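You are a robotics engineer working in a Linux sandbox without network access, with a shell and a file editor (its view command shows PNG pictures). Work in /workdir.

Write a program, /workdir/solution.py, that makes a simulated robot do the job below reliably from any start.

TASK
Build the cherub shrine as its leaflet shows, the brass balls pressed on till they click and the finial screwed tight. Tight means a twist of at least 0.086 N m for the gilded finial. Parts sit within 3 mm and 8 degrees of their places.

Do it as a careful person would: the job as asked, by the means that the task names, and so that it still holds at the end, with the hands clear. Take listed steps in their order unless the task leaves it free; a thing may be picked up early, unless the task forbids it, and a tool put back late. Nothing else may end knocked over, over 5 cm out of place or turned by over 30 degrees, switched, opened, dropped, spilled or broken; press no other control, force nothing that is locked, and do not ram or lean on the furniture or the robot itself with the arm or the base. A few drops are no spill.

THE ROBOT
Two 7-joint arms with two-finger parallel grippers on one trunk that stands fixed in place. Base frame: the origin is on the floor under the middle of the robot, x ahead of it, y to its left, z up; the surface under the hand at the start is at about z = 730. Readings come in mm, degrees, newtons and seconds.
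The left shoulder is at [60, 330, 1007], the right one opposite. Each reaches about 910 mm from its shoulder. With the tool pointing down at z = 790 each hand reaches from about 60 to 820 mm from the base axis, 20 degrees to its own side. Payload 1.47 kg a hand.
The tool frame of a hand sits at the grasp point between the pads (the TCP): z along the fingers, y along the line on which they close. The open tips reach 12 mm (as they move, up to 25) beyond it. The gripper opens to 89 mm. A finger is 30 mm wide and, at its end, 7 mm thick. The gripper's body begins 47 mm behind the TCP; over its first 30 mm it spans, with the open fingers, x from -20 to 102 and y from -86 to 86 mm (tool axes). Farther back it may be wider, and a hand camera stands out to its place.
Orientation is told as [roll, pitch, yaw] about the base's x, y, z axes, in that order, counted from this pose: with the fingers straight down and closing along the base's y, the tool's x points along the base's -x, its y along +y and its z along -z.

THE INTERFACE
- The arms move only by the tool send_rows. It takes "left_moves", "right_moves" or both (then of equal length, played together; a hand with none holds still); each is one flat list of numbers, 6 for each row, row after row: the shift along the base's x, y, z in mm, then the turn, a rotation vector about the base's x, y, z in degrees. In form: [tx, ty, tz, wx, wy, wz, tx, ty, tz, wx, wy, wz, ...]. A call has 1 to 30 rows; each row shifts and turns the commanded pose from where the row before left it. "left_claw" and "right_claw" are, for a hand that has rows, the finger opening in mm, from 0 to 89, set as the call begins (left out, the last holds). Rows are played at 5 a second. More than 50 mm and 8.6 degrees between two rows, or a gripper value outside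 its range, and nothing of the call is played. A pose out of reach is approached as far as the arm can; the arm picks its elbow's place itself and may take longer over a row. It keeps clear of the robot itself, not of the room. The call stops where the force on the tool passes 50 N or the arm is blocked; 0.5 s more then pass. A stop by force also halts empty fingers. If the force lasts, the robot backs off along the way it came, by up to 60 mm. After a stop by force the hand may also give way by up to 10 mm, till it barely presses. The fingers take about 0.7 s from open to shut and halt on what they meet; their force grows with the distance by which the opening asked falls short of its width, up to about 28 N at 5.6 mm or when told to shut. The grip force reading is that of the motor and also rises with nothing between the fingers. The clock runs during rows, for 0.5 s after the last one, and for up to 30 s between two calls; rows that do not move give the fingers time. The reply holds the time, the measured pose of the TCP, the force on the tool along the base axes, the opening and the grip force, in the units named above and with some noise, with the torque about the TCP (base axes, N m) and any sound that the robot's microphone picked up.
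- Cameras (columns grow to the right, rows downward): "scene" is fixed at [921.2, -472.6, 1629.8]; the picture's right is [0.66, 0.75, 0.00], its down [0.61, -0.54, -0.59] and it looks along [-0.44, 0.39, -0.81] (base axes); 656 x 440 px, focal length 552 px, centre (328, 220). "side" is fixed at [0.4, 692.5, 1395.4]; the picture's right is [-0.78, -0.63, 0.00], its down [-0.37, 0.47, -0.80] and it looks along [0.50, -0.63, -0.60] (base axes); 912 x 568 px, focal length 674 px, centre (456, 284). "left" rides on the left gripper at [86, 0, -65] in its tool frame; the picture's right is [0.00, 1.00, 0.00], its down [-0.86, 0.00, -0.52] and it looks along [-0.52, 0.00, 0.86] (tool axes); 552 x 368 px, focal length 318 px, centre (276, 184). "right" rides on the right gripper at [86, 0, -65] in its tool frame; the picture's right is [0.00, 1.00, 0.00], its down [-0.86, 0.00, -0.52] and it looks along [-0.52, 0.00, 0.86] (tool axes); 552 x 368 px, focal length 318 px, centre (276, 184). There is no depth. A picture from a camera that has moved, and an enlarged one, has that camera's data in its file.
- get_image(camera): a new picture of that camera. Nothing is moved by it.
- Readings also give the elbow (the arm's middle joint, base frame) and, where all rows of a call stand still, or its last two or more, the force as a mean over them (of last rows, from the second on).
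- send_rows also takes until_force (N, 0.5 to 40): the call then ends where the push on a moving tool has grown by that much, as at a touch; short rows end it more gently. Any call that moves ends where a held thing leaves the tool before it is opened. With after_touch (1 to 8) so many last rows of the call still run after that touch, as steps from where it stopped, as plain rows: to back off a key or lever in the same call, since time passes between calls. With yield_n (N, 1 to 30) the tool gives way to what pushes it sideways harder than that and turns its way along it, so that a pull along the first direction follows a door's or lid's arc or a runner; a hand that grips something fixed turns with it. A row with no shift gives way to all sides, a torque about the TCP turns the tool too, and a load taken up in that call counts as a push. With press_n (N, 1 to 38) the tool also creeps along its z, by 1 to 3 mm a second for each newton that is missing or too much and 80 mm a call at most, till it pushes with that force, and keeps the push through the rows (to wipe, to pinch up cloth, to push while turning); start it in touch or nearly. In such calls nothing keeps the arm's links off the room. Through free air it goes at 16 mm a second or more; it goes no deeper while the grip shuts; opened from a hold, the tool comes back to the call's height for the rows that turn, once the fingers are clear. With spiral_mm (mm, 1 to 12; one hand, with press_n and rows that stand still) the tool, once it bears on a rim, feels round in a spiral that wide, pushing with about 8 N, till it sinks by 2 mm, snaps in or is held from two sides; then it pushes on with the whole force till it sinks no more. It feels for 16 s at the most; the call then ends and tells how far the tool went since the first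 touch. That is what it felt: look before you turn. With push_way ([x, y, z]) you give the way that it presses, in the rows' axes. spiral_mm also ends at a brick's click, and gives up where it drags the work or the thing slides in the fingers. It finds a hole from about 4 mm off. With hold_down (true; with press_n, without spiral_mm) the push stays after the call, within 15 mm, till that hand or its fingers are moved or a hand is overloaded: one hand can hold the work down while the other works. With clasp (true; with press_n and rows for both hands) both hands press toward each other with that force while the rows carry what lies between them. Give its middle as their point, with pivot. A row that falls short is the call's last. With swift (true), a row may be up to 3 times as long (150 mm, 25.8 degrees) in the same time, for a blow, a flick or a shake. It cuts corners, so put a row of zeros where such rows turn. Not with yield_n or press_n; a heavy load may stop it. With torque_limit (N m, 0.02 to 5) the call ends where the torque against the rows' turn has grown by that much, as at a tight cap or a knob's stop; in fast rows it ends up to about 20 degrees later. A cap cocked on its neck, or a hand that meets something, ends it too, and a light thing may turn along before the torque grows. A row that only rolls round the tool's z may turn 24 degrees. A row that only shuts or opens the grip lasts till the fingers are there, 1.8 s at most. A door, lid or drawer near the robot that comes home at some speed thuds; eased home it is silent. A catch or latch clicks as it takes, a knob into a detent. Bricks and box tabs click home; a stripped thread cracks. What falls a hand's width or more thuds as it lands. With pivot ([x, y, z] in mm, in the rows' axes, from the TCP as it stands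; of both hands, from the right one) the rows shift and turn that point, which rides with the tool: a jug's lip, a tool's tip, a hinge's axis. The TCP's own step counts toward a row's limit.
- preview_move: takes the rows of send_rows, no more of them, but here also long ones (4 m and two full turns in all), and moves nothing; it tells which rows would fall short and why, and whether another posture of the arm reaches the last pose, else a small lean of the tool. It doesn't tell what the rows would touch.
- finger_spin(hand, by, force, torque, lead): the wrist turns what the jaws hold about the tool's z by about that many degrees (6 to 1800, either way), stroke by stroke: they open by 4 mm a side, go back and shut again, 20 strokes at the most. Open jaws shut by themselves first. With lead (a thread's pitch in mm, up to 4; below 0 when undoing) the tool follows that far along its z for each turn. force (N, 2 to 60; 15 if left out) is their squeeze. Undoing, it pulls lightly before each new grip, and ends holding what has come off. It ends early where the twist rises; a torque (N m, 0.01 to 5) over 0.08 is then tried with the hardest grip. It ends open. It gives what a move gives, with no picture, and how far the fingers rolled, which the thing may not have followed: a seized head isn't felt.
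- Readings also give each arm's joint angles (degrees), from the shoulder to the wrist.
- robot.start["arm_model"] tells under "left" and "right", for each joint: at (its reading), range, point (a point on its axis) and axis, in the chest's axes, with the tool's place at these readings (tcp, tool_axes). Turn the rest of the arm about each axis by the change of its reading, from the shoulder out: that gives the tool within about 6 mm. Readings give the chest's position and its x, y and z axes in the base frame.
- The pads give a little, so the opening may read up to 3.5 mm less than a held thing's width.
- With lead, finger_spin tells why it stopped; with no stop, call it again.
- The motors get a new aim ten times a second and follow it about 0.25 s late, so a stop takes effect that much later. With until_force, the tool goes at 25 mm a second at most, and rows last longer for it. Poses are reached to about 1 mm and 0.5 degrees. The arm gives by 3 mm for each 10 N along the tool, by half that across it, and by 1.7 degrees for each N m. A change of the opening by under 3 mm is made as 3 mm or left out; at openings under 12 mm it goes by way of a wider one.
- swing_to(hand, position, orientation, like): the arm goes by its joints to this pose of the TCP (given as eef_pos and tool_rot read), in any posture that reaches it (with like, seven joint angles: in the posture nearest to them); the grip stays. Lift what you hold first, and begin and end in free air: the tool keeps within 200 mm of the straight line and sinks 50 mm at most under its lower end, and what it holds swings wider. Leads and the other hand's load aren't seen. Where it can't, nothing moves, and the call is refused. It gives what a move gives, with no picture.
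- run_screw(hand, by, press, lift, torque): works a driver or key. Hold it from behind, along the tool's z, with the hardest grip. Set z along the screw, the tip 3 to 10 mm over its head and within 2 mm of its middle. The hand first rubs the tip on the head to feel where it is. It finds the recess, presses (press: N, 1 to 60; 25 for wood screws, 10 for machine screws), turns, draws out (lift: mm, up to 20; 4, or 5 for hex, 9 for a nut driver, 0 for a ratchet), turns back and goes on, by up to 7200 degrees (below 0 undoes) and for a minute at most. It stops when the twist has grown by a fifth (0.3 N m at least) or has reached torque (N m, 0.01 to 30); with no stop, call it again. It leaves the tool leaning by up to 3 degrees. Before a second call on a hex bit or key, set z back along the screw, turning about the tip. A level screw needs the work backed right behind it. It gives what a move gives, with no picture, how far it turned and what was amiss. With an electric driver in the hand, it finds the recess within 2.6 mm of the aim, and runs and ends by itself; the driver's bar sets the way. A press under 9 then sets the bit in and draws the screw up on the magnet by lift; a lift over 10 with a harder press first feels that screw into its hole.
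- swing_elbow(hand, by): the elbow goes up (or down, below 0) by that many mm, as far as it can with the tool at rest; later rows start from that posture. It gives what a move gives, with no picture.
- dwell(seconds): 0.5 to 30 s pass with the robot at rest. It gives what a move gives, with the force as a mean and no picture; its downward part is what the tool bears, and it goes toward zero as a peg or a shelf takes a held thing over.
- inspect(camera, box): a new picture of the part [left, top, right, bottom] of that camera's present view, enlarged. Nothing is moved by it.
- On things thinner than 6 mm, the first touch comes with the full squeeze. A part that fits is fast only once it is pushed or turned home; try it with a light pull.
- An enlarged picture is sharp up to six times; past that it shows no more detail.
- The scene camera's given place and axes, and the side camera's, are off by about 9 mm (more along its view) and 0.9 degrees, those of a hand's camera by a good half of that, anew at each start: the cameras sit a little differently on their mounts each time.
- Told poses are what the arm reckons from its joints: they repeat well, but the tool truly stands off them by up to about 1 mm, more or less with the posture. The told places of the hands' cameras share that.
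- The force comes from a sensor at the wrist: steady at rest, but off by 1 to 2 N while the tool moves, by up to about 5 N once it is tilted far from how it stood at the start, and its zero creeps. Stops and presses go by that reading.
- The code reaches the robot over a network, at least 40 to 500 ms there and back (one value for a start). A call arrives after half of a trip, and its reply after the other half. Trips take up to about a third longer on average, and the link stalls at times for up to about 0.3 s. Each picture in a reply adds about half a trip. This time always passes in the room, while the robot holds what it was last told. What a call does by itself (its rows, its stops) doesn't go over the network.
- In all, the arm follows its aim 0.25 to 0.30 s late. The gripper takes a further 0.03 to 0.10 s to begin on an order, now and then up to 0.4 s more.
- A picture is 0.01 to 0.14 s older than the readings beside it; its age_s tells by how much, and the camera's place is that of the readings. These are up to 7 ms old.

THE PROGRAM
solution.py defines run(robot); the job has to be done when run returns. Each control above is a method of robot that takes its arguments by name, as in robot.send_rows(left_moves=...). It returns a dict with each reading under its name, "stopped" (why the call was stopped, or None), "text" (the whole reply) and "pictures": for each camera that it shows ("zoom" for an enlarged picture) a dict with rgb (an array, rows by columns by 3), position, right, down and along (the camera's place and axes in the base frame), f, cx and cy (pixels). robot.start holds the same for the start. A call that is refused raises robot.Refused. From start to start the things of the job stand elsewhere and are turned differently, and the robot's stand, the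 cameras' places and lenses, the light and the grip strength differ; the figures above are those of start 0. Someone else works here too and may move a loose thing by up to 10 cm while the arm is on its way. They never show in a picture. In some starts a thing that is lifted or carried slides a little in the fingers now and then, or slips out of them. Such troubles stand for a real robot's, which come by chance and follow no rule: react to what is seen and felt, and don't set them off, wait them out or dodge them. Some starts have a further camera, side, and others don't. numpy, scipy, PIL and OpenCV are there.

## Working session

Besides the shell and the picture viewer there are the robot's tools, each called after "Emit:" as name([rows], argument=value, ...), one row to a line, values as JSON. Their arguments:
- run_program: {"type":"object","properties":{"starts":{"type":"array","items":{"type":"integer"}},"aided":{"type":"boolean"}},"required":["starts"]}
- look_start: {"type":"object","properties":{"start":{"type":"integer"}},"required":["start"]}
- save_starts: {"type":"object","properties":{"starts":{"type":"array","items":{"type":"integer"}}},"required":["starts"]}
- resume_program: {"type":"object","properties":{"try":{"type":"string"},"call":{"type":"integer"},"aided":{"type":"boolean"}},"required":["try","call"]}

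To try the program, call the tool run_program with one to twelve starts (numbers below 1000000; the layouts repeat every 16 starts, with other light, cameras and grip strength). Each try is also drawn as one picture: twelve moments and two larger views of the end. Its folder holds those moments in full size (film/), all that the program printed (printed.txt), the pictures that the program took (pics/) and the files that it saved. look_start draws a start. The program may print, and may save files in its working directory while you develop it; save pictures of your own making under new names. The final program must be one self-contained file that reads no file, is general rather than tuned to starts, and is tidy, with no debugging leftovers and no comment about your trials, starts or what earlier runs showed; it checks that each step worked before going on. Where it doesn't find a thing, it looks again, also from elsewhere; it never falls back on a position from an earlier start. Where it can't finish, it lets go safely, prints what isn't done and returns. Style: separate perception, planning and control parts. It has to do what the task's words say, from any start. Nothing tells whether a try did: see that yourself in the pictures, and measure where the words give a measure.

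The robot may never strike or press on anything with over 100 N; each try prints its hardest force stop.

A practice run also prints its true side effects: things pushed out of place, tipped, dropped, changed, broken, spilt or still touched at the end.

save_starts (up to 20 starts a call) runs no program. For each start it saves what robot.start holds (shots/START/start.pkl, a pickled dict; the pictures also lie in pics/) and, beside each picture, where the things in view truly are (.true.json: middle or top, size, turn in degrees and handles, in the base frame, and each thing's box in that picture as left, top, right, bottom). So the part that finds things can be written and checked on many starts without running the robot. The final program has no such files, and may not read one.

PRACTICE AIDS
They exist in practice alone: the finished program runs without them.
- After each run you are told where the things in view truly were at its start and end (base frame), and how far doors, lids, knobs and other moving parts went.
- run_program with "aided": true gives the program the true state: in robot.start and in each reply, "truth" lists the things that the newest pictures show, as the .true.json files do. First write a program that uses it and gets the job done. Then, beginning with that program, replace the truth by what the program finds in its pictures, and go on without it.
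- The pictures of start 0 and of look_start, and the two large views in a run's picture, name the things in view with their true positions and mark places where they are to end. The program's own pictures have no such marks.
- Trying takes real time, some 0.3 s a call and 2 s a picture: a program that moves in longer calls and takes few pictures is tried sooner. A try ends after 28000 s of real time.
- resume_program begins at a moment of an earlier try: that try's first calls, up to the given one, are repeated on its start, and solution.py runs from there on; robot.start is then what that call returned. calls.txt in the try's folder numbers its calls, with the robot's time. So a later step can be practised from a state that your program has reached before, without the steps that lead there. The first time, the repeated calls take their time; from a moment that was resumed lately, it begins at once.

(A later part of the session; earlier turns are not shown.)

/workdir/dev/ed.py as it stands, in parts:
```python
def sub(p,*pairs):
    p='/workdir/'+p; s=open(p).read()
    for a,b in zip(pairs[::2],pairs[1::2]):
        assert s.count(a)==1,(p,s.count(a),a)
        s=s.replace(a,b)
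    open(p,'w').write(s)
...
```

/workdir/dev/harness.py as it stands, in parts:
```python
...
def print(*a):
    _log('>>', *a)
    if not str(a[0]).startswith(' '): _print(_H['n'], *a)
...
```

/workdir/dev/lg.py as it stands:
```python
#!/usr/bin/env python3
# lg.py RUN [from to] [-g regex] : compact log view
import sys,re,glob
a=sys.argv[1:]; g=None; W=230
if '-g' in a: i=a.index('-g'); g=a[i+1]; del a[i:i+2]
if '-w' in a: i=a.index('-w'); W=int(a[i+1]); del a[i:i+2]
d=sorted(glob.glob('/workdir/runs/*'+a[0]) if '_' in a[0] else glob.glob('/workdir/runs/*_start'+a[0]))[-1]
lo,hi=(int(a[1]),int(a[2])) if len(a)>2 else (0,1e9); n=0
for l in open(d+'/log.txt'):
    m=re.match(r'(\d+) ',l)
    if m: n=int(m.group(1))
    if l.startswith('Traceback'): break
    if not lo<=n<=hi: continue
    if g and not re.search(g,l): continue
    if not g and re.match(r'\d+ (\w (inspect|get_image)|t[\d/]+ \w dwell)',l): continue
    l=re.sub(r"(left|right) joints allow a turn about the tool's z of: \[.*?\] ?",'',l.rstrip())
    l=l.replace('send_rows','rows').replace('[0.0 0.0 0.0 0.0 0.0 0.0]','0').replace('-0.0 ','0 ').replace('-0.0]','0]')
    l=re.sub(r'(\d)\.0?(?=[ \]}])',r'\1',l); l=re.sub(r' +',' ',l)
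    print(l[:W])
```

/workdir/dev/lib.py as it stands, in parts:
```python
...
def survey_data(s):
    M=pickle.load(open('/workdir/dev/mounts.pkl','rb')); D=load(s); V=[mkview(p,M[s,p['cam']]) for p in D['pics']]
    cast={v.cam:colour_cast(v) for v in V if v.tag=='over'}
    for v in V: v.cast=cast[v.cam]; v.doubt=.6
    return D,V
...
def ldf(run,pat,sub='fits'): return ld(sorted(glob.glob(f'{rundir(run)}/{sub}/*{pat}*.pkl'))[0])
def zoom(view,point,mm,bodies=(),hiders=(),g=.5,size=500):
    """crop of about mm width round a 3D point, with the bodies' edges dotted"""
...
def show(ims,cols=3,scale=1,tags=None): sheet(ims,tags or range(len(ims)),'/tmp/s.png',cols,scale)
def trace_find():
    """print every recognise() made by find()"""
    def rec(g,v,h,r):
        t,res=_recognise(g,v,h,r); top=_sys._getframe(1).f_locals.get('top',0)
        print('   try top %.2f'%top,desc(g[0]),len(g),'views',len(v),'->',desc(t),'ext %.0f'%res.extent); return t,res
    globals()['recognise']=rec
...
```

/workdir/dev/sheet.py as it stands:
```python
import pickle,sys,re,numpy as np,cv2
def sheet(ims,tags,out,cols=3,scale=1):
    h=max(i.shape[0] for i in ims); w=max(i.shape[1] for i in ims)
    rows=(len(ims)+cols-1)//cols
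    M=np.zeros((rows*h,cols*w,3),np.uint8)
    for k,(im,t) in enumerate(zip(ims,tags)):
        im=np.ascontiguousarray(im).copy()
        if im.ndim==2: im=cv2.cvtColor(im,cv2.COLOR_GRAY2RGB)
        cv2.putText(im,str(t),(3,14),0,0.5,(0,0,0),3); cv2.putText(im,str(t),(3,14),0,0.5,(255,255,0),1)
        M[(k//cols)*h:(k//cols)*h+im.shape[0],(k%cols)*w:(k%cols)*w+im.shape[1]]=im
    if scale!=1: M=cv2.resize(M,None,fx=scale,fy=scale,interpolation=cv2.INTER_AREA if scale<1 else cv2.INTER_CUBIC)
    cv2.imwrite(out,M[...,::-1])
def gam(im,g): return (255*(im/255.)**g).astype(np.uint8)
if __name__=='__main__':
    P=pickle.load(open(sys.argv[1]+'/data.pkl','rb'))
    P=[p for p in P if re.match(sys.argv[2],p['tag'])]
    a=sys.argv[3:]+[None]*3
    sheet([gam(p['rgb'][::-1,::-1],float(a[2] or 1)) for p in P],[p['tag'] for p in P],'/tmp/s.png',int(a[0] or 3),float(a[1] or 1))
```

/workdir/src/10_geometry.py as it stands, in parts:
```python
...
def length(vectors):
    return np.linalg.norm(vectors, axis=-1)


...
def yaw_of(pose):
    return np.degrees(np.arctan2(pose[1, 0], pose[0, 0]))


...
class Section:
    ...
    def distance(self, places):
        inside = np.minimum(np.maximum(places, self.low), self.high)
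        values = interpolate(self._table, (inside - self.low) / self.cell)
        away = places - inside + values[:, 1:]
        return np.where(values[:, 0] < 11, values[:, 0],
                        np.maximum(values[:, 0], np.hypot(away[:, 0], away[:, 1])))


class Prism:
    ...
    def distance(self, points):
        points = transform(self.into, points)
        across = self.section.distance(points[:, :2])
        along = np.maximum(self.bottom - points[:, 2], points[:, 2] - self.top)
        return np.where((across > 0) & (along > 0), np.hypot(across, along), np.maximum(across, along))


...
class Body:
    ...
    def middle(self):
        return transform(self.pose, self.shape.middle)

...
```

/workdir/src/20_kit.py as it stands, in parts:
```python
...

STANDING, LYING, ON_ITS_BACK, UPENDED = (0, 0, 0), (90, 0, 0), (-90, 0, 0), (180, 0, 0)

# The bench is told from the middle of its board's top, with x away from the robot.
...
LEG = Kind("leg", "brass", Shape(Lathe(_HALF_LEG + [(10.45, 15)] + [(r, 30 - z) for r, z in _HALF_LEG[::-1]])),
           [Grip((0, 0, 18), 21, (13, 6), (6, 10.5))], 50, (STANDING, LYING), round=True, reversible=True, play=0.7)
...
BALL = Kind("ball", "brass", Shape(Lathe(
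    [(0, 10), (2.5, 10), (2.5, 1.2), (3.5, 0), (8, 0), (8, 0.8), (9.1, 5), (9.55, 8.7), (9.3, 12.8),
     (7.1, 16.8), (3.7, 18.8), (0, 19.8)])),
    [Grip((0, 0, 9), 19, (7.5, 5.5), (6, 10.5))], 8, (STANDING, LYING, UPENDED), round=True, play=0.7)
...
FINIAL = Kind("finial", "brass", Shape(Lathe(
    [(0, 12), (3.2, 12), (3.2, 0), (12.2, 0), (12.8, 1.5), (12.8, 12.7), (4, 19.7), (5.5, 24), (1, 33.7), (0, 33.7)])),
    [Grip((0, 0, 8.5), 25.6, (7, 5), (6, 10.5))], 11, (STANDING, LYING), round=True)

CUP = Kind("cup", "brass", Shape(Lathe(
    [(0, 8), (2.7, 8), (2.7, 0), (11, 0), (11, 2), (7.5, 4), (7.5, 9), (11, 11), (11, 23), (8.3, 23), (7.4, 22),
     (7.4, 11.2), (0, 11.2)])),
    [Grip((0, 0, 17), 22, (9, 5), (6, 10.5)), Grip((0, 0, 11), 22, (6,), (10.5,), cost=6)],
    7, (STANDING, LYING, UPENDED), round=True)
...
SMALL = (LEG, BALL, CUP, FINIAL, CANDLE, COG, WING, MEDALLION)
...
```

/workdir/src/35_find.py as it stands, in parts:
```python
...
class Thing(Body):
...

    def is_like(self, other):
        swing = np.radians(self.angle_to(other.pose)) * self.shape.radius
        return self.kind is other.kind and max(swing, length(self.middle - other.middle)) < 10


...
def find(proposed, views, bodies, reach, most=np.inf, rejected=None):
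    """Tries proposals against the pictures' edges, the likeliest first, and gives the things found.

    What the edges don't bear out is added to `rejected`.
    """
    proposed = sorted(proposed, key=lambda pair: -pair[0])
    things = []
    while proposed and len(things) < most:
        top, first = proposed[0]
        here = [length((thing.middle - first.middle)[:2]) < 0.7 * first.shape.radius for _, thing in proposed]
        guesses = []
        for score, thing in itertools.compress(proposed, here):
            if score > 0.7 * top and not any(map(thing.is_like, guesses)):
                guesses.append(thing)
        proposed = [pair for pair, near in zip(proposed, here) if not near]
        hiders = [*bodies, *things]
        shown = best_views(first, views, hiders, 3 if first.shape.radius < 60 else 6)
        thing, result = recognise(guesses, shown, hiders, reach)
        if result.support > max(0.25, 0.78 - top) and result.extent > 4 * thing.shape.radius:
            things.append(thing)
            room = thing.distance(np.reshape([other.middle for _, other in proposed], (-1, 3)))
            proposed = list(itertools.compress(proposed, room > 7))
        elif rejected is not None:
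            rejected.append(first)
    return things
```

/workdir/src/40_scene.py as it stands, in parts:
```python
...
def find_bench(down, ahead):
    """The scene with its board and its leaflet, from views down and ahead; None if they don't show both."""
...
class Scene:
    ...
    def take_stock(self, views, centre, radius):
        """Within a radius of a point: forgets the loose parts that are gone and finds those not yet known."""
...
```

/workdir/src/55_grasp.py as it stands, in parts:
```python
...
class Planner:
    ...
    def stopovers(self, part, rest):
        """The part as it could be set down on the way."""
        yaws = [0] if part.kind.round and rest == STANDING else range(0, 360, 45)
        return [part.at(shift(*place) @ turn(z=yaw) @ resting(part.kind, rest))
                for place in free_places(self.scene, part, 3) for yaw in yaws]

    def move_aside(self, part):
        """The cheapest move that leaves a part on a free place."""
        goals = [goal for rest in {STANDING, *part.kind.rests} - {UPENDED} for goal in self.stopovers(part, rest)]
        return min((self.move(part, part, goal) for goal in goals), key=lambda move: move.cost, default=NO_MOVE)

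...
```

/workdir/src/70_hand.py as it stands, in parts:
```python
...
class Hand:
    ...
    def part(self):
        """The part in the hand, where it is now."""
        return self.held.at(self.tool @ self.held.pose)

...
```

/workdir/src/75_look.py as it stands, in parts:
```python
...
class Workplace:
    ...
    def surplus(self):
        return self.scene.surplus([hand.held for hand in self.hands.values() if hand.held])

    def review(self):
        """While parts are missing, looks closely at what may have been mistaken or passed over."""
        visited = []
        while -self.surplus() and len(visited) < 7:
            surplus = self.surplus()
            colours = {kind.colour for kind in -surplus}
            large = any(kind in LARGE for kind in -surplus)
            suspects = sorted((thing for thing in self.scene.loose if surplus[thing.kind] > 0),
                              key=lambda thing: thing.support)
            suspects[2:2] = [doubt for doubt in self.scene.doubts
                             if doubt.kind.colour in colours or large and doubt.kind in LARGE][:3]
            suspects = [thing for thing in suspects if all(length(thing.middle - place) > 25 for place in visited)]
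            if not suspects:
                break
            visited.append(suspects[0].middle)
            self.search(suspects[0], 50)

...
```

```bash
cd /workdir; cat src/70_hand.py; cat dev/lib.py dev/ed.py
```

```text
# ---------------------------------------------------------------------------
# Control: one hand's moves, grip and camera
# ---------------------------------------------------------------------------

COMPLIANCE = np.array([0.15, 0.15, 0.28])


class Setback(Exception):
    """Something didn't go as planned. `lost` is a thing that has to be found again."""

    def __init__(self, message, lost=None):
        super().__init__(message)
        self.lost = lost


class Refusal(Setback):
    """The robot would not do what it was told."""


class Link:
    """The robot's controls, its newest readings and the sounds that it has heard."""

    def __init__(self, robot):
        self.robot, self.readings, self.heard = robot, dict(robot.start), []

    def call(self, control, **arguments):
        try:
            reply = getattr(self.robot, control)(**arguments)
        except self.robot.Refused as refusal:
            raise Refusal(f"{control} was refused: {refusal}") from refusal
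        self.readings.update(reply)
        if reply.get("heard"):
            self.heard.append(str(reply["heard"]))
        return reply


class Hand:
    """A gripper with its camera. `held` is the part in it, in the tool's frame, and `grasp` how it is held."""

    def __init__(self, link, side):
        self.link, self.side, self.arm = link, side, Arm(side, link.readings)
        self.lens = link.readings["pictures"][side]
        self.mount, self.cast, self.held, self.grasp = CAMERA, (0, 0), None, None

    def reading(self, name):
        return np.array(self.link.readings[f"{self.side}_{name}"], float)

    @property
    def tool(self):
        roll, pitch, yaw = self.reading("tool_rot")
        return shift(*self.reading("eef_pos")) @ turn(z=yaw) @ turn(y=pitch) @ turn(x=roll) @ DOWN

    @property
    def gap(self):
        return float(self.reading("finger_gap"))

    @property
    def part(self):
        """The part in the hand, where it is now."""
        return self.held.at(self.tool @ self.held.pose)

    def _move(self, control, **arguments):
        reply = self.link.call(control, **arguments)
        if self.held and ("left the tool" in (reply["stopped"] or "") or self.gap < 0.4 * self.grasp.width):
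            part, self.held = self.part, None
            raise Setback(f"the {part.kind.name} slipped out of the fingers", part)
        return reply

    def play(self, rows, claw=None, **options):
        options[f"{self.side}_moves"] = np.ravel(rows).round(3).tolist()
        if claw is not None:
            options[f"{self.side}_claw"] = float(claw)
        return self._move("send_rows", **options)

    def set_gap(self, opening):
        if abs(opening - self.gap) > 2:
            self.play(np.zeros((2, 6)), opening)

    def way_to(self, goal):
        return np.r_[(goal - self.tool)[:3, 3], turn_between(self.tool, goal)]

    def slide(self, *goals, pace=15.0, **options):
        """Goes straight from pose to pose, by about `pace` mm a row."""
        poses = [self.tool, *goals]
        ways = [np.r_[(end - start)[:3, 3], turn_between(start, end)] for start, end in zip(poses, poses[1:])]
        counts = np.array([max(length(way[:3]) / pace, length(way[3:]) / 5) for way in ways])
        counts = (counts * min(1, (30 - len(ways)) / (counts.sum() + 1e-9))).astype(int) + 1
        return self.play(np.repeat(ways / counts[:, None], counts, 0), **options)

    def must_be_at(self, tool, lost=None):
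        if length(self.way_to(tool)[:3]) > 3:
            self.arm.shun(tool)
            raise Setback(f"the {self.side} hand was held up", lost)

    def align(self, tool):
        """Edges toward a pose till the held part's foot is within its play of it."""
        foot = self.held.foot
        self.slide(tool, pace=6)
        for _ in range(7):
            if length((transform(tool, foot) - transform(self.tool, foot))[:, :2]).max() < self.held.kind.play:
                break
            self.play([0.6 * self.way_to(tool)])
        self.must_be_at(tool)

    def lower(self, depth, force):
        """Goes straight down, slowly where it begins and ends, and stops at a touch."""
        count = int(min(depth, 12 + (depth - 12) / 3)) + 1
        from_end = np.minimum(np.arange(count), np.arange(count)[::-1])
        sizes = np.clip(from_end - 4, 1, 4)
        return self.play(np.outer(sizes / sizes.sum(), (0, 0, -depth, 0, 0, 0)), until_force=force)

    def push_down(self, force, rows=8, give=1.5):
        """Presses down, giving way to the sides so that the push stays straight."""
        self.play(np.zeros((rows, 6)), press_n=force, push_way=[0, 0, -1], yield_n=give)

    def ease(self, free_force):
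        """Gives way till the hand bears no more than it did in free air."""
        for _ in range(2):
            push = self.reading("force") - free_force
            if length(push) > 4:
                self.play([[*push * COMPLIANCE, 0, 0, 0]])

    def let_go(self):
        self.held = None
        self.set_gap(self.grasp.opening)

    def beside(self, tool, back=0.0, up=0.0):
        """A pose behind or above another, as far as the arm reaches."""
        pose = shift(z=up) @ tool @ shift(z=-back)
        return self.arm.within_reach(pose[None])[0]

    def back_off(self):
        tool = self.tool
        self.slide(tool @ shift(z=-10), self.beside(tool, back=30), self.beside(tool, back=STANDOFF))

    def _swing(self, tool, posture):
        angles = Rotation.from_matrix((tool @ DOWN)[:3, :3]).as_euler("xyz", degrees=True)
        reply = self._move("swing_to", hand=self.side, position=tool[:3, 3].tolist(),
                           orientation=angles.tolist(), like=posture.tolist())
        if length(self.way_to(tool)) > 8:
            raise Setback(f"the {self.side} arm fell short: {reply['stopped']}")

    def swing(self, goal):
        """Goes to a pose by the joints; if that is refused, with a stop halfway or where the wrist is straight."""
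        start, end = self.reading("joint angles"), self.arm.postures(goal[None])[0][0]
        with suppress(Refusal):
            return self._swing(goal, end)
        stop = start + (end - start) * (start[5] / (start[5] - end[5]) if start[5] * end[5] < 0 else 0.5)
        try:
            self._swing(self.arm.tools(stop[None])[0], stop)
            return self._swing(goal, end)
        except Refusal:
            self.arm.shun(goal)
            raise

    def settle(self):
        self._move("dwell", seconds=0.5)

    def picture(self, box=None):
        if box is None:
            return self.link.call("get_image", camera=self.side)["pictures"][self.side]
        return self.link.call("inspect", camera=self.side, box=[float(edge) for edge in box])["pictures"]["zoom"]

    def view(self, box=None):
        picture, tool = self.picture(box), self.tool
        axes = np.column_stack([picture[axis] for axis in ("right", "down", "along")])
        tool[:3, :3] = Rotation.from_matrix(axes @ CAMERA[:3, :3].T).as_matrix()
        return self.view_at(tool, picture)

    def view_at(self, tool, picture):
        hiders = fingers(self.gap, tool) + ([self.held.at(tool @ self.held.pose)] if self.held else [])
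        return View(picture, tool @ self.mount, hiders, cast=self.cast)

    def close_up(self, points, margin=25):
        return self.view(self.box_around(points, margin))

    def box_around(self, points, margin):
        """The part of the camera's view, shaped like the whole, that shows points with a margin in pixels."""
        pixels = View(self.lens, self.tool @ self.mount).project(points)
        whole = np.array(self.lens["rgb"].shape[1::-1])
        low, high = np.clip([pixels.min(0) - margin, pixels.max(0) + margin], 0, whole)
        size = whole * np.clip(((high - low) / whole).max(), 1 / 5, 1)
        corner = np.clip((low + high - size) / 2, 0, whole - size)
        return np.r_[corner, corner + size]
import glob,sys,pickle,time,os
sys.path.insert(0,'/workdir/dev')
for _f in sorted(glob.glob('/workdir/src/*.py')): exec(compile(open(_f).read(),_f,'exec'))
exec(compile(open('/workdir/dev/harness.py').read(),'harness','exec')); print=_print; ld=_load; dump=_dump; desc=_desc; ovl=_draw
from sheet import sheet,gam
np.set_printoptions(precision=2,suppress=True,linewidth=170)
def rectify(p,T,xr,yr,s,g=0.6,tick=10):
    X,Y=np.meshgrid(np.arange(xr[0],xr[1],1/s),np.arange(yr[1],yr[0],-1/s))
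    W=transform(inverse(p['T'])@T,np.stack([X,Y,0*X],-1))
    uv=W[...,:2]/W[...,2:]*p['f']+[p['cx']-.5,p['cy']-.5]
    im=gam(cv2.remap(p['rgb'],uv.astype('f'),None,cv2.INTER_CUBIC),g); o=im.copy()
    for x in range(-1000,1000,tick):
        if xr[0]<x<xr[1]:
            u=int(round((x-xr[0])*s)); o[:,u]=(255,0,0) if x==0 else (0,255,255)
            if x%(2*tick)==0: cv2.putText(im,str(x),(u-8,im.shape[0]-3),0,.35,(255,0,0),1)
        if yr[0]<x<yr[1]:
            v=int(round((yr[1]-x)*s)); o[v]=(255,0,0) if x==0 else (0,255,255)
            if x%(2*tick)==0: cv2.putText(im,str(x),(0,v+3),0,.35,(255,0,0),1)
    return cv2.addWeighted(im,.8,o,.2,0)
def told(p):
    T=np.eye(4); T[:3]=np.column_stack([p[k] for k in("right","down","along","position")]); return T
def vec(T): return np.r_[T[:3,3],turn_between(np.eye(4),T)]
def mat(x): return shift(*x[:3])@turn(*x[3:])
def load(s): return pickle.load(open(glob.glob(f'/workdir/runs/00[67]_start{s}/data.pkl')[0],'rb'))
def mkview(p,mount):
    T=told(p)@inverse(CAMERA); T[:3,3]=p['read'][p['cam']+'_eef_pos']
    v=View(p,T@mount,fingers(p['read'][p['cam']+'_finger_gap'],T)); v.tool=T; v.tag=p['tag']; v.cam=p['cam']; return v

def survey_data(s):
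    M=pickle.load(open('/workdir/dev/mounts.pkl','rb')); D=load(s); V=[mkview(p,M[s,p['cam']]) for p in D['pics']]
    cast={v.cam:colour_cast(v) for v in V if v.tag=='over'}
    for v in V: v.cast=cast[v.cam]; v.doubt=.6
    return D,V
def rundir(a): return sorted(glob.glob('/workdir/runs/*'+a if '_' in str(a) else f'/workdir/runs/*_start{a}'))[-1]
def ldf(run,pat,sub='fits'): return ld(sorted(glob.glob(f'{rundir(run)}/{sub}/*{pat}*.pkl'))[0])
def zoom(view,point,mm,bodies=(),hiders=(),g=.5,size=500):
    """crop of about mm width round a 3D point, with the bodies' edges dotted"""
    c=view.project(np.array(point,float)); k=size/(mm/view.pixel_size(np.array(point,float))); o=size/2-k*c
    im=cv2.warpAffine(gam(view.rgb,g),np.c_[k*np.eye(2),o],(size,size),flags=cv2.INTER_CUBIC)
    for b,col in zip(bodies,[(255,0,0),(0,255,0),(0,90,255),(255,255,0)]*9):
        t=Trace(b,view,[h for h in (*hiders,*bodies) if h is not b],1500)
        for u in np.round(view.project(transform(b.pose,t.points))*k+o).astype(int):
            if 0<=u[0]<size and 0<=u[1]<size: im[u[1],u[0]]=col
    return im
def show(ims,cols=3,scale=1,tags=None): sheet(ims,tags or range(len(ims)),'/tmp/s.png',cols,scale)
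def trace_find():
    """print every recognise() made by find()"""
    def rec(g,v,h,r):
        t,res=_recognise(g,v,h,r); top=_sys._getframe(1).f_locals.get('top',0)
        print('   try top %.2f'%top,desc(g[0]),len(g),'views',len(v),'->',desc(t),'ext %.0f'%res.extent); return t,res
    globals()['recognise']=rec
def truth(s):
    import json
    out={}
    for f in glob.glob(f'/workdir/shots/{s%16}/pics/*.true.json'):
        d=json.load(open(f))
        for t in (d if isinstance(d,list) else d['things']): out[str(t.get('centre'))]=t
    return list(out.values())
def sub(p,*pairs):
    p='/workdir/'+p; s=open(p).read()
    for a,b in zip(pairs[::2],pairs[1::2]):
        assert s.count(a)==1,(p,s.count(a),a)
        s=s.replace(a,b)
    open(p,'w').write(s)
def between(p,a,b,new):
    p='/workdir/'+p; s=open(p).read(); assert s.count(a)==1,(p,s.count(a),a); i=s.index(a); j=s.index(b,i+1) if b else len(s)
    open(p,'w').write(s[:i]+new+s[j:])
```

```bash
cd /workdir; ls runs/023_start39/ck | grep stock; cat dev/harness.py; cat dev/t_stock.py
```

```text
0067_stock.pkl
0076_stock.pkl
0085_stock.pkl
0094_stock.pkl
0103_stock.pkl
0112_stock.pkl
0174_stock.pkl
0183_stock.pkl
0192_stock.pkl
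0201_stock.pkl
0210_stock.pkl
0219_stock.pkl
0228_stock.pkl
0237_stock.pkl
0276_stock.pkl
0287_stock.pkl
0296_stock.pkl
0305_stock.pkl
0314_stock.pkl
0323_stock.pkl
0332_stock.pkl
0342_stock.pkl
0561_stock.pkl
0572_stock.pkl
0581_stock.pkl
0590_stock.pkl
0599_stock.pkl
0608_stock.pkl
0617_stock.pkl
0626_stock.pkl
0638_stock.pkl
0647_stock.pkl
0658_stock.pkl
0667_stock.pkl
0676_stock.pkl
0686_stock.pkl
0696_stock.pkl
0705_stock.pkl
1098_stock.pkl
1107_stock.pkl
1116_stock.pkl
1129_stock.pkl

# ======================= development harness (not part of the final program) =======================
import pickle, time, os, traceback, functools, io
np.set_printoptions(precision=2, suppress=True, linewidth=200)
def _vec(T): return np.r_[T[:3,3], turn_between(np.eye(4), T)]
class _P(pickle.Pickler):
    def persistent_id(self, o):
        if isinstance(o, _Proxy): return 'ROBOT'
        if isinstance(o, Grasp): return next(f'grasps_of({_IDS[id(k)]})[{grasps_of(k).index(o)}]' for k in {s.kind for s in STEPS} if any(o.width == g.width for g in k.grips) and o in grasps_of(k))
        return _IDS.get(id(o))
class _U(pickle.Unpickler):
    def persistent_load(self, k): return _H.get('robot') if k == 'ROBOT' else eval(k, globals())
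def _dump(o, f):
    with open(f, 'wb') as h: _P(h).dump(o)
def _load(f): return _U(open(f, 'rb')).load()
_H = dict(n=0, k=0, t0=time.time())
_IDS = {}
for _n, _o in list(globals().items()):
    if isinstance(_o, (Kind, Shape)) or isinstance(_o, type) and _o.__module__ == Kind.__module__: _IDS[id(_o)] = _n
    if isinstance(_o, Kind): _IDS[id(_o.shape)] = _n + '.shape'
for _n, _o in enumerate(STEPS): _IDS[id(_o)] = f'STEPS[{_n}]'
def _log(*a):
    with open('log.txt', 'a') as f: _print(*a, file=f)
import builtins; _print = builtins.print
def print(*a):
    _log('>>', *a)
    if not str(a[0]).startswith(' '): _print(_H['n'], *a)
def _track(r):
    for t in r.get('truth') or []:
        if 'centre' not in t: continue
        known = _H.setdefault('seen', {}).setdefault(t['name'], []); m = np.array(t['centre'])
        if all(length(m - k) > 8 for k in known):
            known.append(m); _log('  TRUE', t['name'], m, t.get('yaw'), t.get('tilt'), len(known))
    _H['truth'] = r.get('truth')
class _Proxy:
    def __init__(s, r): _track(r.start); s.r = r; s.start = r.start; s.Refused = r.Refused
    def __getattr__(s, name):
        def f(**k):
            side = k.get('hand') or k.get('camera') or ('left' if 'left_moves' in k else 'right' if 'right_moves' in k else _H.get('side', 'left')); _H['side'] = side
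            d = {a.replace(side + '_', ''): (f"{len(v)//6}x{np.reshape(v, (-1, 6)).sum(0).round(1).tolist()}" if a.endswith('moves') else np.round(v, 1).tolist() if not isinstance(v, (str, bool)) else v) for a, v in k.items() if a not in ('like', 'hand', 'camera')}
            _H['n'] += 1
            try: r = getattr(s.r, name)(**k)
            except s.Refused as e: _log(_H['n'], name, d, 'REFUSED', e); raise
            if side + '_eef_pos' in r:
                extra = ' '.join(l for l in r['text'].split('\n') if not l.startswith(('time_s', 'left_', 'right_', 'chest', 'left joints', 'right joints'))).replace('the force on the tool changed by as much as was asked', 'TOUCH').split('; the commanded pose')[0]
                g = lambda n: str(r.get(side + '_' + n)).replace(', ', ' ')
                _log(_H['n'], 't%.0f/%.0f' % (r['time_s'], time.time() - _H['t0']), side[0], name, '' if name in ('dwell', 'swing_to') else str(d).replace("'", '').replace(', ', ' '), '->', g('eef_pos'), g('tool_rot'), 'F' + g('force'), 'g' + g('finger_gap'), 'T' + g('wrist_torque') if r.get('stopped') or 'press_n' in k else '', extra)
                _H['t'] = r['time_s']
            else: _log(_H['n'], side[0], name, d)
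            if name in ('get_image', 'inspect'): _track(r)
            return r
        return f
def _draw(view, body, hiders, size=(400, 300)):
    im = (255 * (view.rgb / 255.) ** .7).astype(np.uint8)
    uv = view.project(body.corners); lo, hi = np.clip([uv.min(0), uv.max(0)], 0, im.shape[1::-1])
    k = min(np.array(size) / (hi - lo + 30)); o = np.array(size) / 2 - k * (lo + hi) / 2
    im = cv2.warpAffine(im, np.c_[k * np.eye(2), o], size, flags=cv2.INTER_CUBIC)
    t = Trace(body, view, hiders, 500); t.search(body.pose, .25)
    for u, q in zip(np.round(view.project(t.origins) * k + o).astype(int), t.support(body.pose)):
        if 0 <= u[0] < size[0] and 0 <= u[1] < size[1]: im[u[1], u[0]] = (0, 90, 255) if q > .4 else (255, 0, 0)
    return im
def _note(tag, body, result, views, hiders, args):
    _H['k'] += 1; os.makedirs('fits', exist_ok=True); name = f"fits/{_H['n']:04d}_{_H['k']:03d}_{tag}_{body.kind.name.split()[-1]}"
    d = np.r_[transform(result.pose, body.shape.middle) - body.middle, turn_between(body.pose, result.pose)]
    _log('  FIT', name[5:], 'sup %.2f ext %.0f' % (result.support, result.extent), 'moved', d.round(2))
    if views: cv2.imwrite(name + '.png', _draw(views[-1], Body(body.shape, result.pose), hiders)[..., ::-1])
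    _dump(args, name + '.pkl')
_fit, _recognise = fit, recognise
import sys as _sys
def fit(body, views, slack, reach, hiders=(), **k):
    r = _fit(body, views, slack, reach, hiders, **k); who = _sys._getframe(1).f_code.co_name
    if 'robot' in _H and who not in ('fitted', 'camera_mount'): _note(who, body, r, views, hiders, (body, views, slack, reach, hiders, k, r))
    return r
def recognise(guesses, views, hiders, reach):
    t, r = _recognise(guesses, views, hiders, reach); who = _sys._getframe(1).f_code.co_name
    if 'robot' in _H and who != 'find': _note(who, guesses[0], r, views, hiders, (guesses, views, hiders, reach))
    return t, r
def _wrap(cls, name, before=None, after=None):
    f = getattr(cls, name)
    @functools.wraps(f)
    def g(*a, **k):
        if 'robot' not in _H: return f(*a, **k)
        if before: before(*a, **k)
        t = time.process_time(); r = f(*a, **k)
        if after: after(r, time.process_time() - t, *a, **k)
        return r
    setattr(cls, name, g)
def _ck(tag):
    def f(*a, **k):
        os.makedirs('ck', exist_ok=True); _dump(a, f"ck/{_H['n']:04d}_{tag}.pkl"); _log('CK', _H['n'], tag, *[x.kind.name for x in a if isinstance(x, Step)])
    return f
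def _desc(t): return f"{t.kind.name} {t.middle.round().astype(int).tolist()} up{t.pose[2,2]:.1f} s{t.support:.2f}"
for _n in ('do', 'seat', 'insert', 'screw_on', 'recover', 'check_seat'): _wrap(Builder, _n, _ck(_n))
_wrap(Scene, 'take_stock', _ck('stock'), lambda r, t, s, v, c, rad: _log('STOCK %.1fs' % t, {k.name: n for k, n in s.surplus().items() if n}, '; '.join(_desc(x) for x in s.shrine[:1] + s.loose if length((x.middle - c)[:2]) < rad)))
_wrap(Builder, 'pick', lambda b, h, m: _log('MOVE', m.arm.side, _desc(m.thing), '->', m.goal.middle.round(), 'cost %.1f' % m.cost, 'w', m.grasp.width, 'lean', angle_between(m.pick[:3, 2], -UP).round(), angle_between(m.place[:3, 2], -UP).round()))
_wrap(Builder, 'peck', None, lambda r, t, b, h, home: _log('>> peck', h.held.kind.name, 'IN' if r < ENTERED[h.held.kind] else 'rim', h.way_to(home).round(2)))
_run = run
def run(robot):
    _H['robot'] = robot = _Proxy(robot); t0 = time.time()
    try: (_resume if '_resume' in globals() else _run)(robot)
    except Exception: _print(_H['n'], traceback.format_exc()[-700:]); _log(traceback.format_exc())
    _print('calls', _H['n'], 'robot s', _H.get('t'), 'real %.0f cpu %.0f' % (time.time() - t0, time.process_time()))
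from lib import *
SS=[int(a) for a in sys.argv[1:]] or range(16,32)
for s in SS:
    D,V=survey_data(s); t0=time.time()
    sc=find_bench([v for v in V if v.tag=='over'],[v for v in V if v.tag=='fing60'])
    sc.take_stock([v for v in V if v.tag[:2]=='sv'],sc.board.middle,800)
    print(s,'%.0f'%(time.time()-t0),(inverse(sc.board.pose)@sc.leaflet.pose)[:3,3],'%.1f'%yaw_of(sc.leaflet.pose),{k.name:n for k,n in sc.surplus().items() if n})
    dump(sc,f'/workdir/dev/sc{s}.pkl')
```

```bash
cd /workdir/dev; cat > /tmp/x.py <<'E'
from ed import *
sub('src/20_kit.py',
"STANDING, LYING, ON_ITS_BACK, UPENDED = (0, 0, 0), (90, 0, 0), (-90, 0, 0), (180, 0, 0)\n",
"STANDING, LYING, ON_ITS_BACK, ON_ITS_TIP, UPENDED = ((angle, 0, 0) for angle in (0, 90, -90, 119, 180))\n",
"11, (STANDING, LYING), round=True)\n\nCUP","11, (STANDING, LYING, ON_ITS_TIP), round=True)\n\nCUP")
sub('src/55_grasp.py',"""        goals = [goal for rest in {STANDING, *part.kind.rests} - {UPENDED} for goal in self.stopovers(part, rest)]
""","""        rests = {STANDING, *part.kind.rests} - {ON_ITS_TIP, UPENDED}
        goals = [goal for rest in rests for goal in self.stopovers(part, rest)]
""")
E
python3 - < /tmp/x.py; python3 lg.py 023_start39 -g 'STOCK|>> Step' -w 330 | head -60
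```

```text
STOCK 18.9s {'ball': 1, 'finial': -1} plinth [475, -49, 777] up1 s0.72; cherub panel [568, -348, 807] up1 s0.64; medallion [491, -339, 763] up1 s0.68; wing [490, -220, 774] up1 s0.63; wing [561, -220, 774] up1 s0.67; deck [430, 175, 757] up1 s0.71; timer case [573, 282, 816] up1 s0.66; candle [438, -453, 737] up0 s0.64; ball [29
STOCK 0.8s {'ball': 1, 'finial': -1} ball [242, -11, 740] up0.2 s0.31
STOCK 0.5s {'ball': 1, 'finial': -1} medallion [491, -339, 763] up1 s0.68; ball [446, -360, 751] up1 s0.80
STOCK 0.4s {'ball': 1, 'finial': -1} ball [347, -63, 751] up1 s0.86
STOCK 0.4s {'ball': 1, 'finial': -1} ball [307, -332, 751] up1 s0.86
STOCK 0.4s {'ball': 1, 'finial': -1} ball [299, -140, 751] up1 s0.85
STOCK 4.8s {'leg': 2, 'ball': 1, 'finial': -1} plinth [475, -49, 777] up1 s0.72; cherub panel [568, -348, 807] up1 s0.64; medallion [491, -339, 763] up1 s0.68; wing [490, -220, 774] up1 s0.63; wing [561, -220, 774] up1 s0.67; deck [430, 175, 757] up1 s0.71; timer case [573, 282, 816] up1 s0.66; candle [438, -453, 737] up0 s0.64;
STOCK 0.8s {'leg': 2, 'ball': 1, 'finial': -1} ball [242, -11, 738] up0.1 s0.33
STOCK 0.6s {'leg': 2, 'ball': 1, 'finial': -1} leg [496, 349, 740] up0 s0.44
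STOCK 0.2s {'leg': 2, 'ball': 1, 'finial': -1} ball [347, -63, 751] up1 s0.86
STOCK 0.2s {'leg': 2, 'ball': 1, 'finial': -1} ball [299, -140, 751] up1 s0.85
STOCK 0.2s {'leg': 2, 'ball': 1, 'finial': -1} ball [446, -360, 751] up1 s0.80
STOCK 0.2s {'leg': 2, 'ball': 1, 'finial': -1} ball [307, -332, 751] up1 s0.86
STOCK 0.2s {'leg': 2, 'ball': 1, 'finial': -1} cup [542, -450, 741] up1 s0.62; leg [542, -451, 744] up1 s0.45
>> Step 2: the leg isn't where it was.
STOCK 1.7s {'leg': 2, 'ball': 1, 'finial': -1} deck [430, 175, 757] up1 s0.71; leg [330, 239, 757] up1 s0.61; ball [347, -63, 751] up1 s0.86; ball [242, -11, 740] up-0.1 s0.38; leg [336, 55, 757] up1 s0.59
STOCK 0.7s {'leg': 2, 'ball': 1, 'finial': -1} ball [239, -6, 740] up0.2 s0.39
STOCK 1.0s {'leg': 2, 'ball': 1, 'finial': -1} leg [496, 349, 740] up0 s0.44
STOCK 0.2s {'leg': 2, 'ball': 1, 'finial': -1} ball [299, -140, 751] up1 s0.85
STOCK 0.2s {'leg': 2, 'ball': 1, 'finial': -1} ball [446, -360, 751] up1 s0.80
STOCK 0.2s {'leg': 2, 'ball': 1, 'finial': -1} ball [307, -332, 751] up1 s0.86
STOCK 0.2s {'leg': 2, 'ball': 1, 'finial': -1} ball [347, -63, 751] up1 s0.86
STOCK 0.2s {'leg': 2, 'ball': 1, 'finial': -1} cup [542, -450, 741] up1 s0.62; leg [542, -451, 744] up1 s0.45
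>> Step 4: the leg doesn't go into its seat.
>> Step 4: the leg doesn't go into its seat.
>> Step 4: the leg doesn't go into its seat.
STOCK 1.2s {'cup': 1, 'ball': 1, 'leg': 1, 'finial': -1} deck [430, 175, 757] up1 s0.71; ball [347, -63, 751] up1 s0.86; ball [239, -6, 740] up0.2 s0.39; cup [315, 88, 753] up1 s0.54
STOCK 0.8s {'cup': 1, 'ball': 1, 'leg': 1, 'finial': -1} ball [242, -14, 740] up0.2 s0.34
STOCK 0.6s {'cup': 1, 'ball': 1, 'leg': 1, 'finial': -1} leg [496, 349, 740] up0 s0.42
STOCK 0.2s {'cup': 1, 'ball': 1, 'leg': 1, 'finial': -1} ball [299, -140, 751] up1 s0.85
STOCK 0.2s {'cup': 1, 'ball': 1, 'leg': 1, 'finial': -1} ball [446, -360, 751] up1 s0.80
STOCK 0.2s {'cup': 1, 'ball': 1, 'leg': 1, 'finial': -1} ball [307, -332, 751] up1 s0.86
STOCK 0.2s {'cup': 1, 'ball': 1, 'leg': 1, 'finial': -1} ball [347, -63, 751] up1 s0.86
STOCK 0.3s {'cup': 1, 'ball': 1, 'leg': 1, 'finial': -1} cup [369, -433, 742] up1 s0.63; leg [369, -433, 744] up1 s0.46
>> Step 4: the leg isn't where it was.
STOCK 0.7s {'cup': 2, 'ball': 1, 'leg': 1, 'finial': -1} medallion [491, -339, 763] up1 s0.68; candle [438, -453, 737] up0 s0.64; cup [369, -433, 742] up1 s0.63; ball [446, -360, 751] up1 s0.80; ball [307, -332, 751] up1 s0.86; cup [447, -362, 754] up-1 s0.28; leg [368, -434, 745] up1 s0.40
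STOCK 0.3s {'cup': 1, 'ball': 1, 'leg': 1, 'finial': -1} medallion [491, -339, 763] up1 s0.68; ball [446, -360, 751] up1 s0.80
STOCK 0.8s {'cup': 1, 'ball': 1, 'leg': 1, 'finial': -1} ball [241, -10, 740] up0.1 s0.38
STOCK 0.4s {'cup': 1, 'ball': 1, 'finial': -1} cup [369, -433, 742] up1 s0.63
STOCK 0.9s {'cup': 1, 'ball': 1, 'finial': -1} cup [314, 88, 754] up1 s0.67
STOCK 0.1s {'ball': 1, 'finial': -1}
STOCK 0.2s {'ball': 1, 'finial': -1} ball [299, -140, 751] up1 s0.85
STOCK 0.2s {'ball': 1, 'finial': -1} ball [347, -63, 751] up1 s0.86
>> Step 10: the timer case doesn't go into its seat.
>> Step 10: the timer case doesn't go into its seat.
STOCK 3.8s {'ball': 2, 'finial': -1} plinth [471, -54, 777] up1 s0.72; medallion [491, -339, 763] up1 s0.68; candle [438, -453, 737] up0 s0.64; cup [369, -433, 742] up1 s0.63; candle [345, -237, 769] up1 s0.44; ball [241, -10, 740] up0.1 s0.38; cup [314, 88, 754] up1 s0.67; ball [370, -425, 751] up0.3 s0.33
STOCK 0.7s {'ball': 1, 'finial': -1} cup [369, -433, 742] up1 s0.63
STOCK 0.7s {} finial [248, -4, 744] up0.3 s0.27
>> Step 15: the finial isn't where it was.
STOCK 0.7s {} cup [314, 88, 754] up1 s0.67; finial [233, -14, 743] up-0.3 s0.32
>> Step 19: swing_to was refused: it found no way there; nothing moved.
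>> Step 19: swing_to was refused: it found no way there; nothing moved.
```

```bash
cd /workdir/dev; cat > /tmp/x.py <<'E'
from ed import *
sub('src/35_find.py',
"""        if result.support > max(0.25, 0.78 - top) and result.extent > 4 * thing.shape.radius:
""","""        if any(map(thing.overlaps, hiders)):
            continue
        if result.support > max(0.25, 0.78 - top) and result.extent > 4 * thing.shape.radius:
""",
"""    def is_like(self, other):
""","""    def overlaps(self, other):
        \"\"\"Whether both are small parts and take up much the same room.\"\"\"
        small = self.kind in SMALL and isinstance(other, Thing) and other.kind in SMALL
        return small and other.distance(self.middle[None])[0] < 4 or small and length(self.middle - other.middle) < 12

    def is_like(self, other):
""")
sub('src/75_look.py',
"""            suspects = sorted((thing for thing in self.scene.loose if surplus[thing.kind] > 0),
                              key=lambda thing: thing.support)
""","""            suspects = [thing for thing in self.scene.loose if thing.support < (0.7 if surplus[thing.kind] > 0 else 0.36)]
            suspects.sort(key=lambda thing: thing.support)
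""")
E
python3 - < /tmp/x.py
cat > /tmp/x.py <<'E'
from lib import *
for n in ('0067','0076','0174','0183','0237','0276','0287','0561','0572','0638','1098','1116','1129'):
    sc,V,c,r=ldf('023_start39',n+'_stock','ck')
    sc.loose=[t for t in sc.loose if not(t.support<.47 and t.kind in(BALL,LEG,FINIAL,CUP))]
    sc.take_stock(V,c,r)
    print(n,{k.name:n for k,n in sc.surplus().items() if n},'; '.join(desc(t) for t in sc.loose if t.support<.5 or t.kind is FINIAL))
E
python3 - < /tmp/x.py
```

```text
0067 {} finial [232, -13, 739] up-0.5 s0.45; candle [345, -237, 769] up1.0 s0.44; leg [496, 350, 740] up0.0 s0.44; cog [591, -21, 748] up1.0 s0.36
0076 {'leg': -1} candle [345, -237, 769] up1.0 s0.44; cog [591, -21, 748] up1.0 s0.36; finial [232, -13, 739] up-0.5 s0.46
0174 {} candle [345, -237, 769] up1.0 s0.44; cog [591, -21, 748] up1.0 s0.36; finial [231, -14, 739] up-0.5 s0.51; leg [495, 349, 740] up0.0 s0.48
0183 {} candle [345, -237, 769] up1.0 s0.44; cog [591, -21, 748] up1.0 s0.36; finial [231, -13, 739] up-0.5 s0.40
0237 {'finial': -1} candle [345, -237, 769] up1.0 s0.44; cog [591, -21, 748] up1.0 s0.36
0276 {} candle [345, -237, 769] up1.0 s0.44; cog [591, -21, 748] up1.0 s0.36; finial [231, -14, 739] up-0.5 s0.52
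0287 {} candle [345, -237, 769] up1.0 s0.44; cog [591, -21, 748] up1.0 s0.36; finial [231, -13, 739] up-0.5 s0.43
0561 {'cup': 1} candle [345, -237, 769] up1.0 s0.44; cog [591, -21, 748] up1.0 s0.36; finial [231, -13, 739] up-0.5 s0.56
0572 {'cup': 1, 'ball': 1, 'finial': -1} candle [345, -237, 769] up1.0 s0.44; cog [591, -21, 748] up1.0 s0.36; ball [242, -14, 740] up0.2 s0.34
0638 {'cup': 1, 'leg': -1, 'finial': -1} candle [345, -237, 769] up1.0 s0.44; cog [591, -21, 748] up1.0 s0.36
1098 {} candle [345, -237, 769] up1.0 s0.44; finial [232, -12, 739] up-0.5 s0.42
1116 {} candle [345, -237, 769] up1.0 s0.44; finial [232, -13, 739] up-0.4 s0.41
1129 {} candle [345, -237, 769] up1.0 s0.44; finial [232, -13, 739] up-0.5 s0.43
```

```bash
cd /workdir/dev; cat > /tmp/x.py <<'E'
from lib import *
trace_find()
ims=[]
for n in ('0572','0076'):
    sc,V,c,r=ldf('023_start39',n+'_stock','ck')
    sc.loose=[t for t in sc.loose if not(t.support<.47 and t.kind in(BALL,FINIAL))]
    sc.take_stock(V,c,r)
    t=sc.loose[-1]
    ims+=[zoom(v,t.middle,70,[t],size=330) for v in V]
show(ims,3)
E
python3 - < /tmp/x.py
```

```text
   try top 0.63 ball [239, -8, 740] up0.0 s1.00 26 views 3 -> ball [242, -14, 740] up0.2 s0.34 ext 239
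   try top 0.63 finial [239, -10, 747] up1.0 s1.00 32 views 3 -> finial [232, -13, 739] up-0.5 s0.46 ext 512
```

View /tmp/s.png

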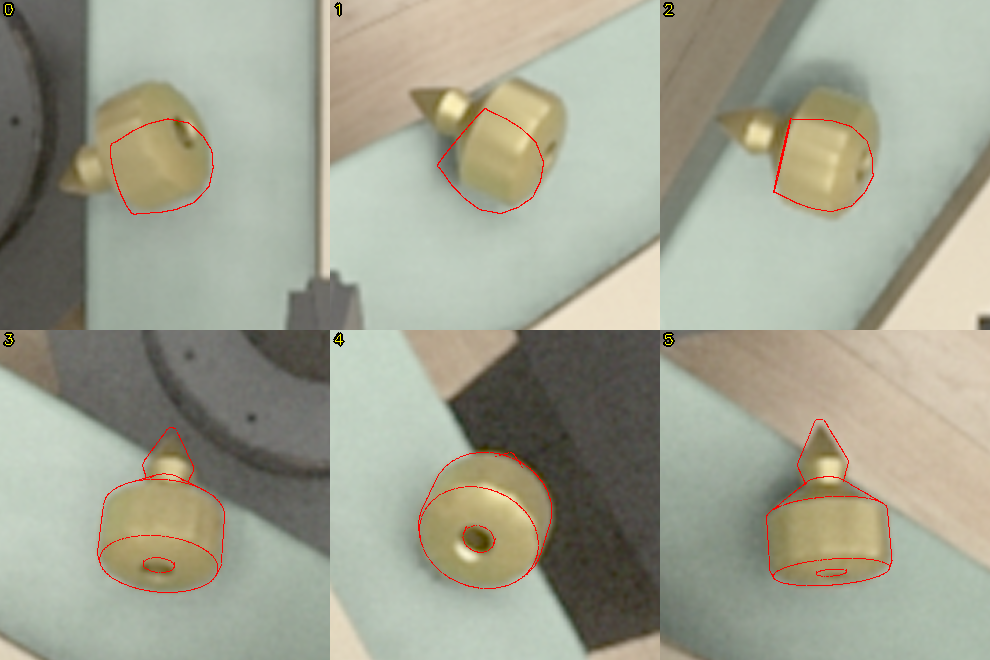

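```bash
cd /workdir/dev; sed -i "s/if n})$/if n},[desc(t) for t in sc.loose if t.kind is FINIAL or t.support<.42])/; s/,(inverse(sc.board.pose)@sc.leaflet.pose)\[:3,3\],'%.1f'%yaw_of(sc.leaflet.pose)//" t_stock.py; (python3 t_stock.py 16 17 18 19 20 21 22 23 > /tmp/a.txt &  python3 t_stock.py 24 25 26 27 28 29 30 31 > /tmp/b.txt; wait); cat /tmp/a.txt /tmp/b.txt
```

```text
16 22 {} ['cog [618, 160, 748] up1.0 s0.34', 'finial [336, 57, 755] up-0.1 s0.40', 'leg [288, 326, 740] up-0.0 s0.42']
17 18 {} ['finial [524, 175, 755] up0.0 s0.44', 'cog [632, 160, 748] up1.0 s0.37']
18 25 {} ['candle [333, -377, 769] up1.0 s0.41', 'candle [341, -101, 769] up1.0 s0.35', 'cog [355, 244, 748] up1.0 s0.40', 'finial [514, 126, 755] up-0.0 s0.55']
19 44 {'ball': 1, 'candle': 5, 'medallion': -1} ['timer case [815, 344, 756] up0.0 s0.33', 'candle [415, -198, 769] up1.0 s0.39', 'finial [414, 98, 755] up0.0 s0.45', 'candle [819, -244, 737] up-0.0 s0.39', 'candle [1030, -310, 737] up0.0 s0.40', 'cog [375, 282, 748] up1.0 s0.37', 'candle [650, -359, 737] up0.1 s0.38', 'candle [989, -291, 737] up0.1 s0.30', 'candle [857, -250, 737] up0.1 s0.37']
20 19 {} ['cog [790, 90, 748] up1.0 s0.38', 'finial [711, 312, 755] up0.0 s0.46']
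21 20 {} ['finial [652, 319, 752] up-0.0 s0.49', 'cog [375, 177, 748] up1.0 s0.29']
22 22 {'leg': -1, 'cup': 1} ['cog [477, 315, 748] up1.0 s0.34', 'finial [345, 158, 755] up-0.0 s0.43', 'cup [347, 239, 754] up1.0 s0.42']
23 22 {} ['finial [231, -14, 739] up-0.5 s0.49', 'cog [590, -22, 748] up1.0 s0.40']
24 31 {} ['candle [333, -198, 768] up1.0 s0.41', 'cog [508, 236, 748] up1.0 s0.31', 'finial [277, 236, 755] up-0.0 s0.43', 'cup [336, -301, 741] up0.1 s0.39']
25 25 {} ['finial [231, 165, 739] up-0.5 s0.49', 'cog [532, 322, 748] up1.0 s0.42']
26 20 {} ['finial [625, 70, 755] up0.1 s0.48', 'cog [590, 161, 748] up1.0 s0.39']
27 25 {} ['cog [563, 260, 748] up1.0 s0.38', 'finial [284, 125, 755] up-0.1 s0.50']
28 22 {} ['finial [471, 204, 755] up0.0 s0.45', 'cog [602, 266, 748] up1.0 s0.39']
29 20 {} ['candle [369, 24, 769] up1.0 s0.39', 'finial [349, 134, 756] up-0.0 s0.49', 'leg [299, 238, 741] up-0.0 s0.40', 'cog [634, 167, 748] up1.0 s0.37']
30 21 {} ['candle [532, -179, 768] up1.0 s0.39', 'finial [327, -161, 755] up0.0 s0.40', 'cog [611, 145, 748] up1.0 s0.33']
31 19 {'candle': 1} ['cog [639, 111, 748] up1.0 s0.41', 'finial [380, 296, 755] up0.0 s0.53', 'candle [849, 450, 737] up-0.0 s0.34']
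```

```bash
cd /workdir/dev; cat > /tmp/x.py <<'E'
from lib import *
sc=ld('sc19.pkl'); print(desc(sc.board),yaw_of(sc.board.pose),desc(sc.leaflet),yaw_of(sc.leaflet.pose))
sc2=ldf('023_start35','stock','ck')[0]; print(desc(sc2.board),yaw_of(sc2.board.pose),desc(sc2.leaflet),yaw_of(sc2.leaflet.pose))
D,V=survey_data(19)
trace_find()
dn=[v for v in V if v.tag=='over'];ah=[v for v in V if v.tag=='fing60']
find_bench(dn,ah)
show([zoom(v,sc.leaflet.middle,900,[sc.leaflet,sc2.leaflet],size=450) for v in dn+ah],2)
E
python3 - < /tmp/x.py; python3 lg.py 023_start35 -g 'STOCK' -w 120
```

```text
board [541, 50, 736] up1.0 s0.76 -0.10494523854008429 leaflet [836, 51, 863] up1.0 s0.95 -89.72397001624164
board [540, 50, 736] up1.0 s0.74 0.11165973264236946 leaflet [833, 52, 862] up1.0 s0.92 -89.50679247640636
   try top 0.76 board [540, 56, 736] up1.0 s1.00 1 views 2 -> board [541, 50, 736] up1.0 s0.76 ext 4303
   try top 0.40 leaflet [820, 48, 862] up1.0 s1.00 5 views 4 -> leaflet [836, 51, 863] up1.0 s0.95 ext 2235
STOCK 17.1s {} plinth [574, 50, 777] up1 s0.77; cherub panel [667, -249, 807] up1 s0.64; medallion [590, -240, 763] up1 
STOCK 0.6s {} finial [414, 98, 755] up0 s0.40; leg [354, 75, 740] up0 s0.36
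STOCK 2.7s {} timer case [814, 351, 755] up0 s0.50
STOCK 3.0s {} timer case [814, 351, 755] up0 s0.51
STOCK 2.1s {} timer case [814, 351, 755] up0 s0.51
STOCK 2.1s {} timer case [814, 351, 755] up0 s0.49
STOCK 2.1s {} timer case [814, 351, 755] up0 s0.49
STOCK 3.3s {} timer case [814, 351, 755] up0 s0.50
STOCK 2.4s {} timer case [814, 351, 755] up0 s0.50
STOCK 3.2s {} timer case [814, 351, 755] up0 s0.52
STOCK 2.7s {} timer case [814, 351, 755] up0 s0.49
STOCK 2.8s {} timer case [814, 351, 755] up0 s0.51
```

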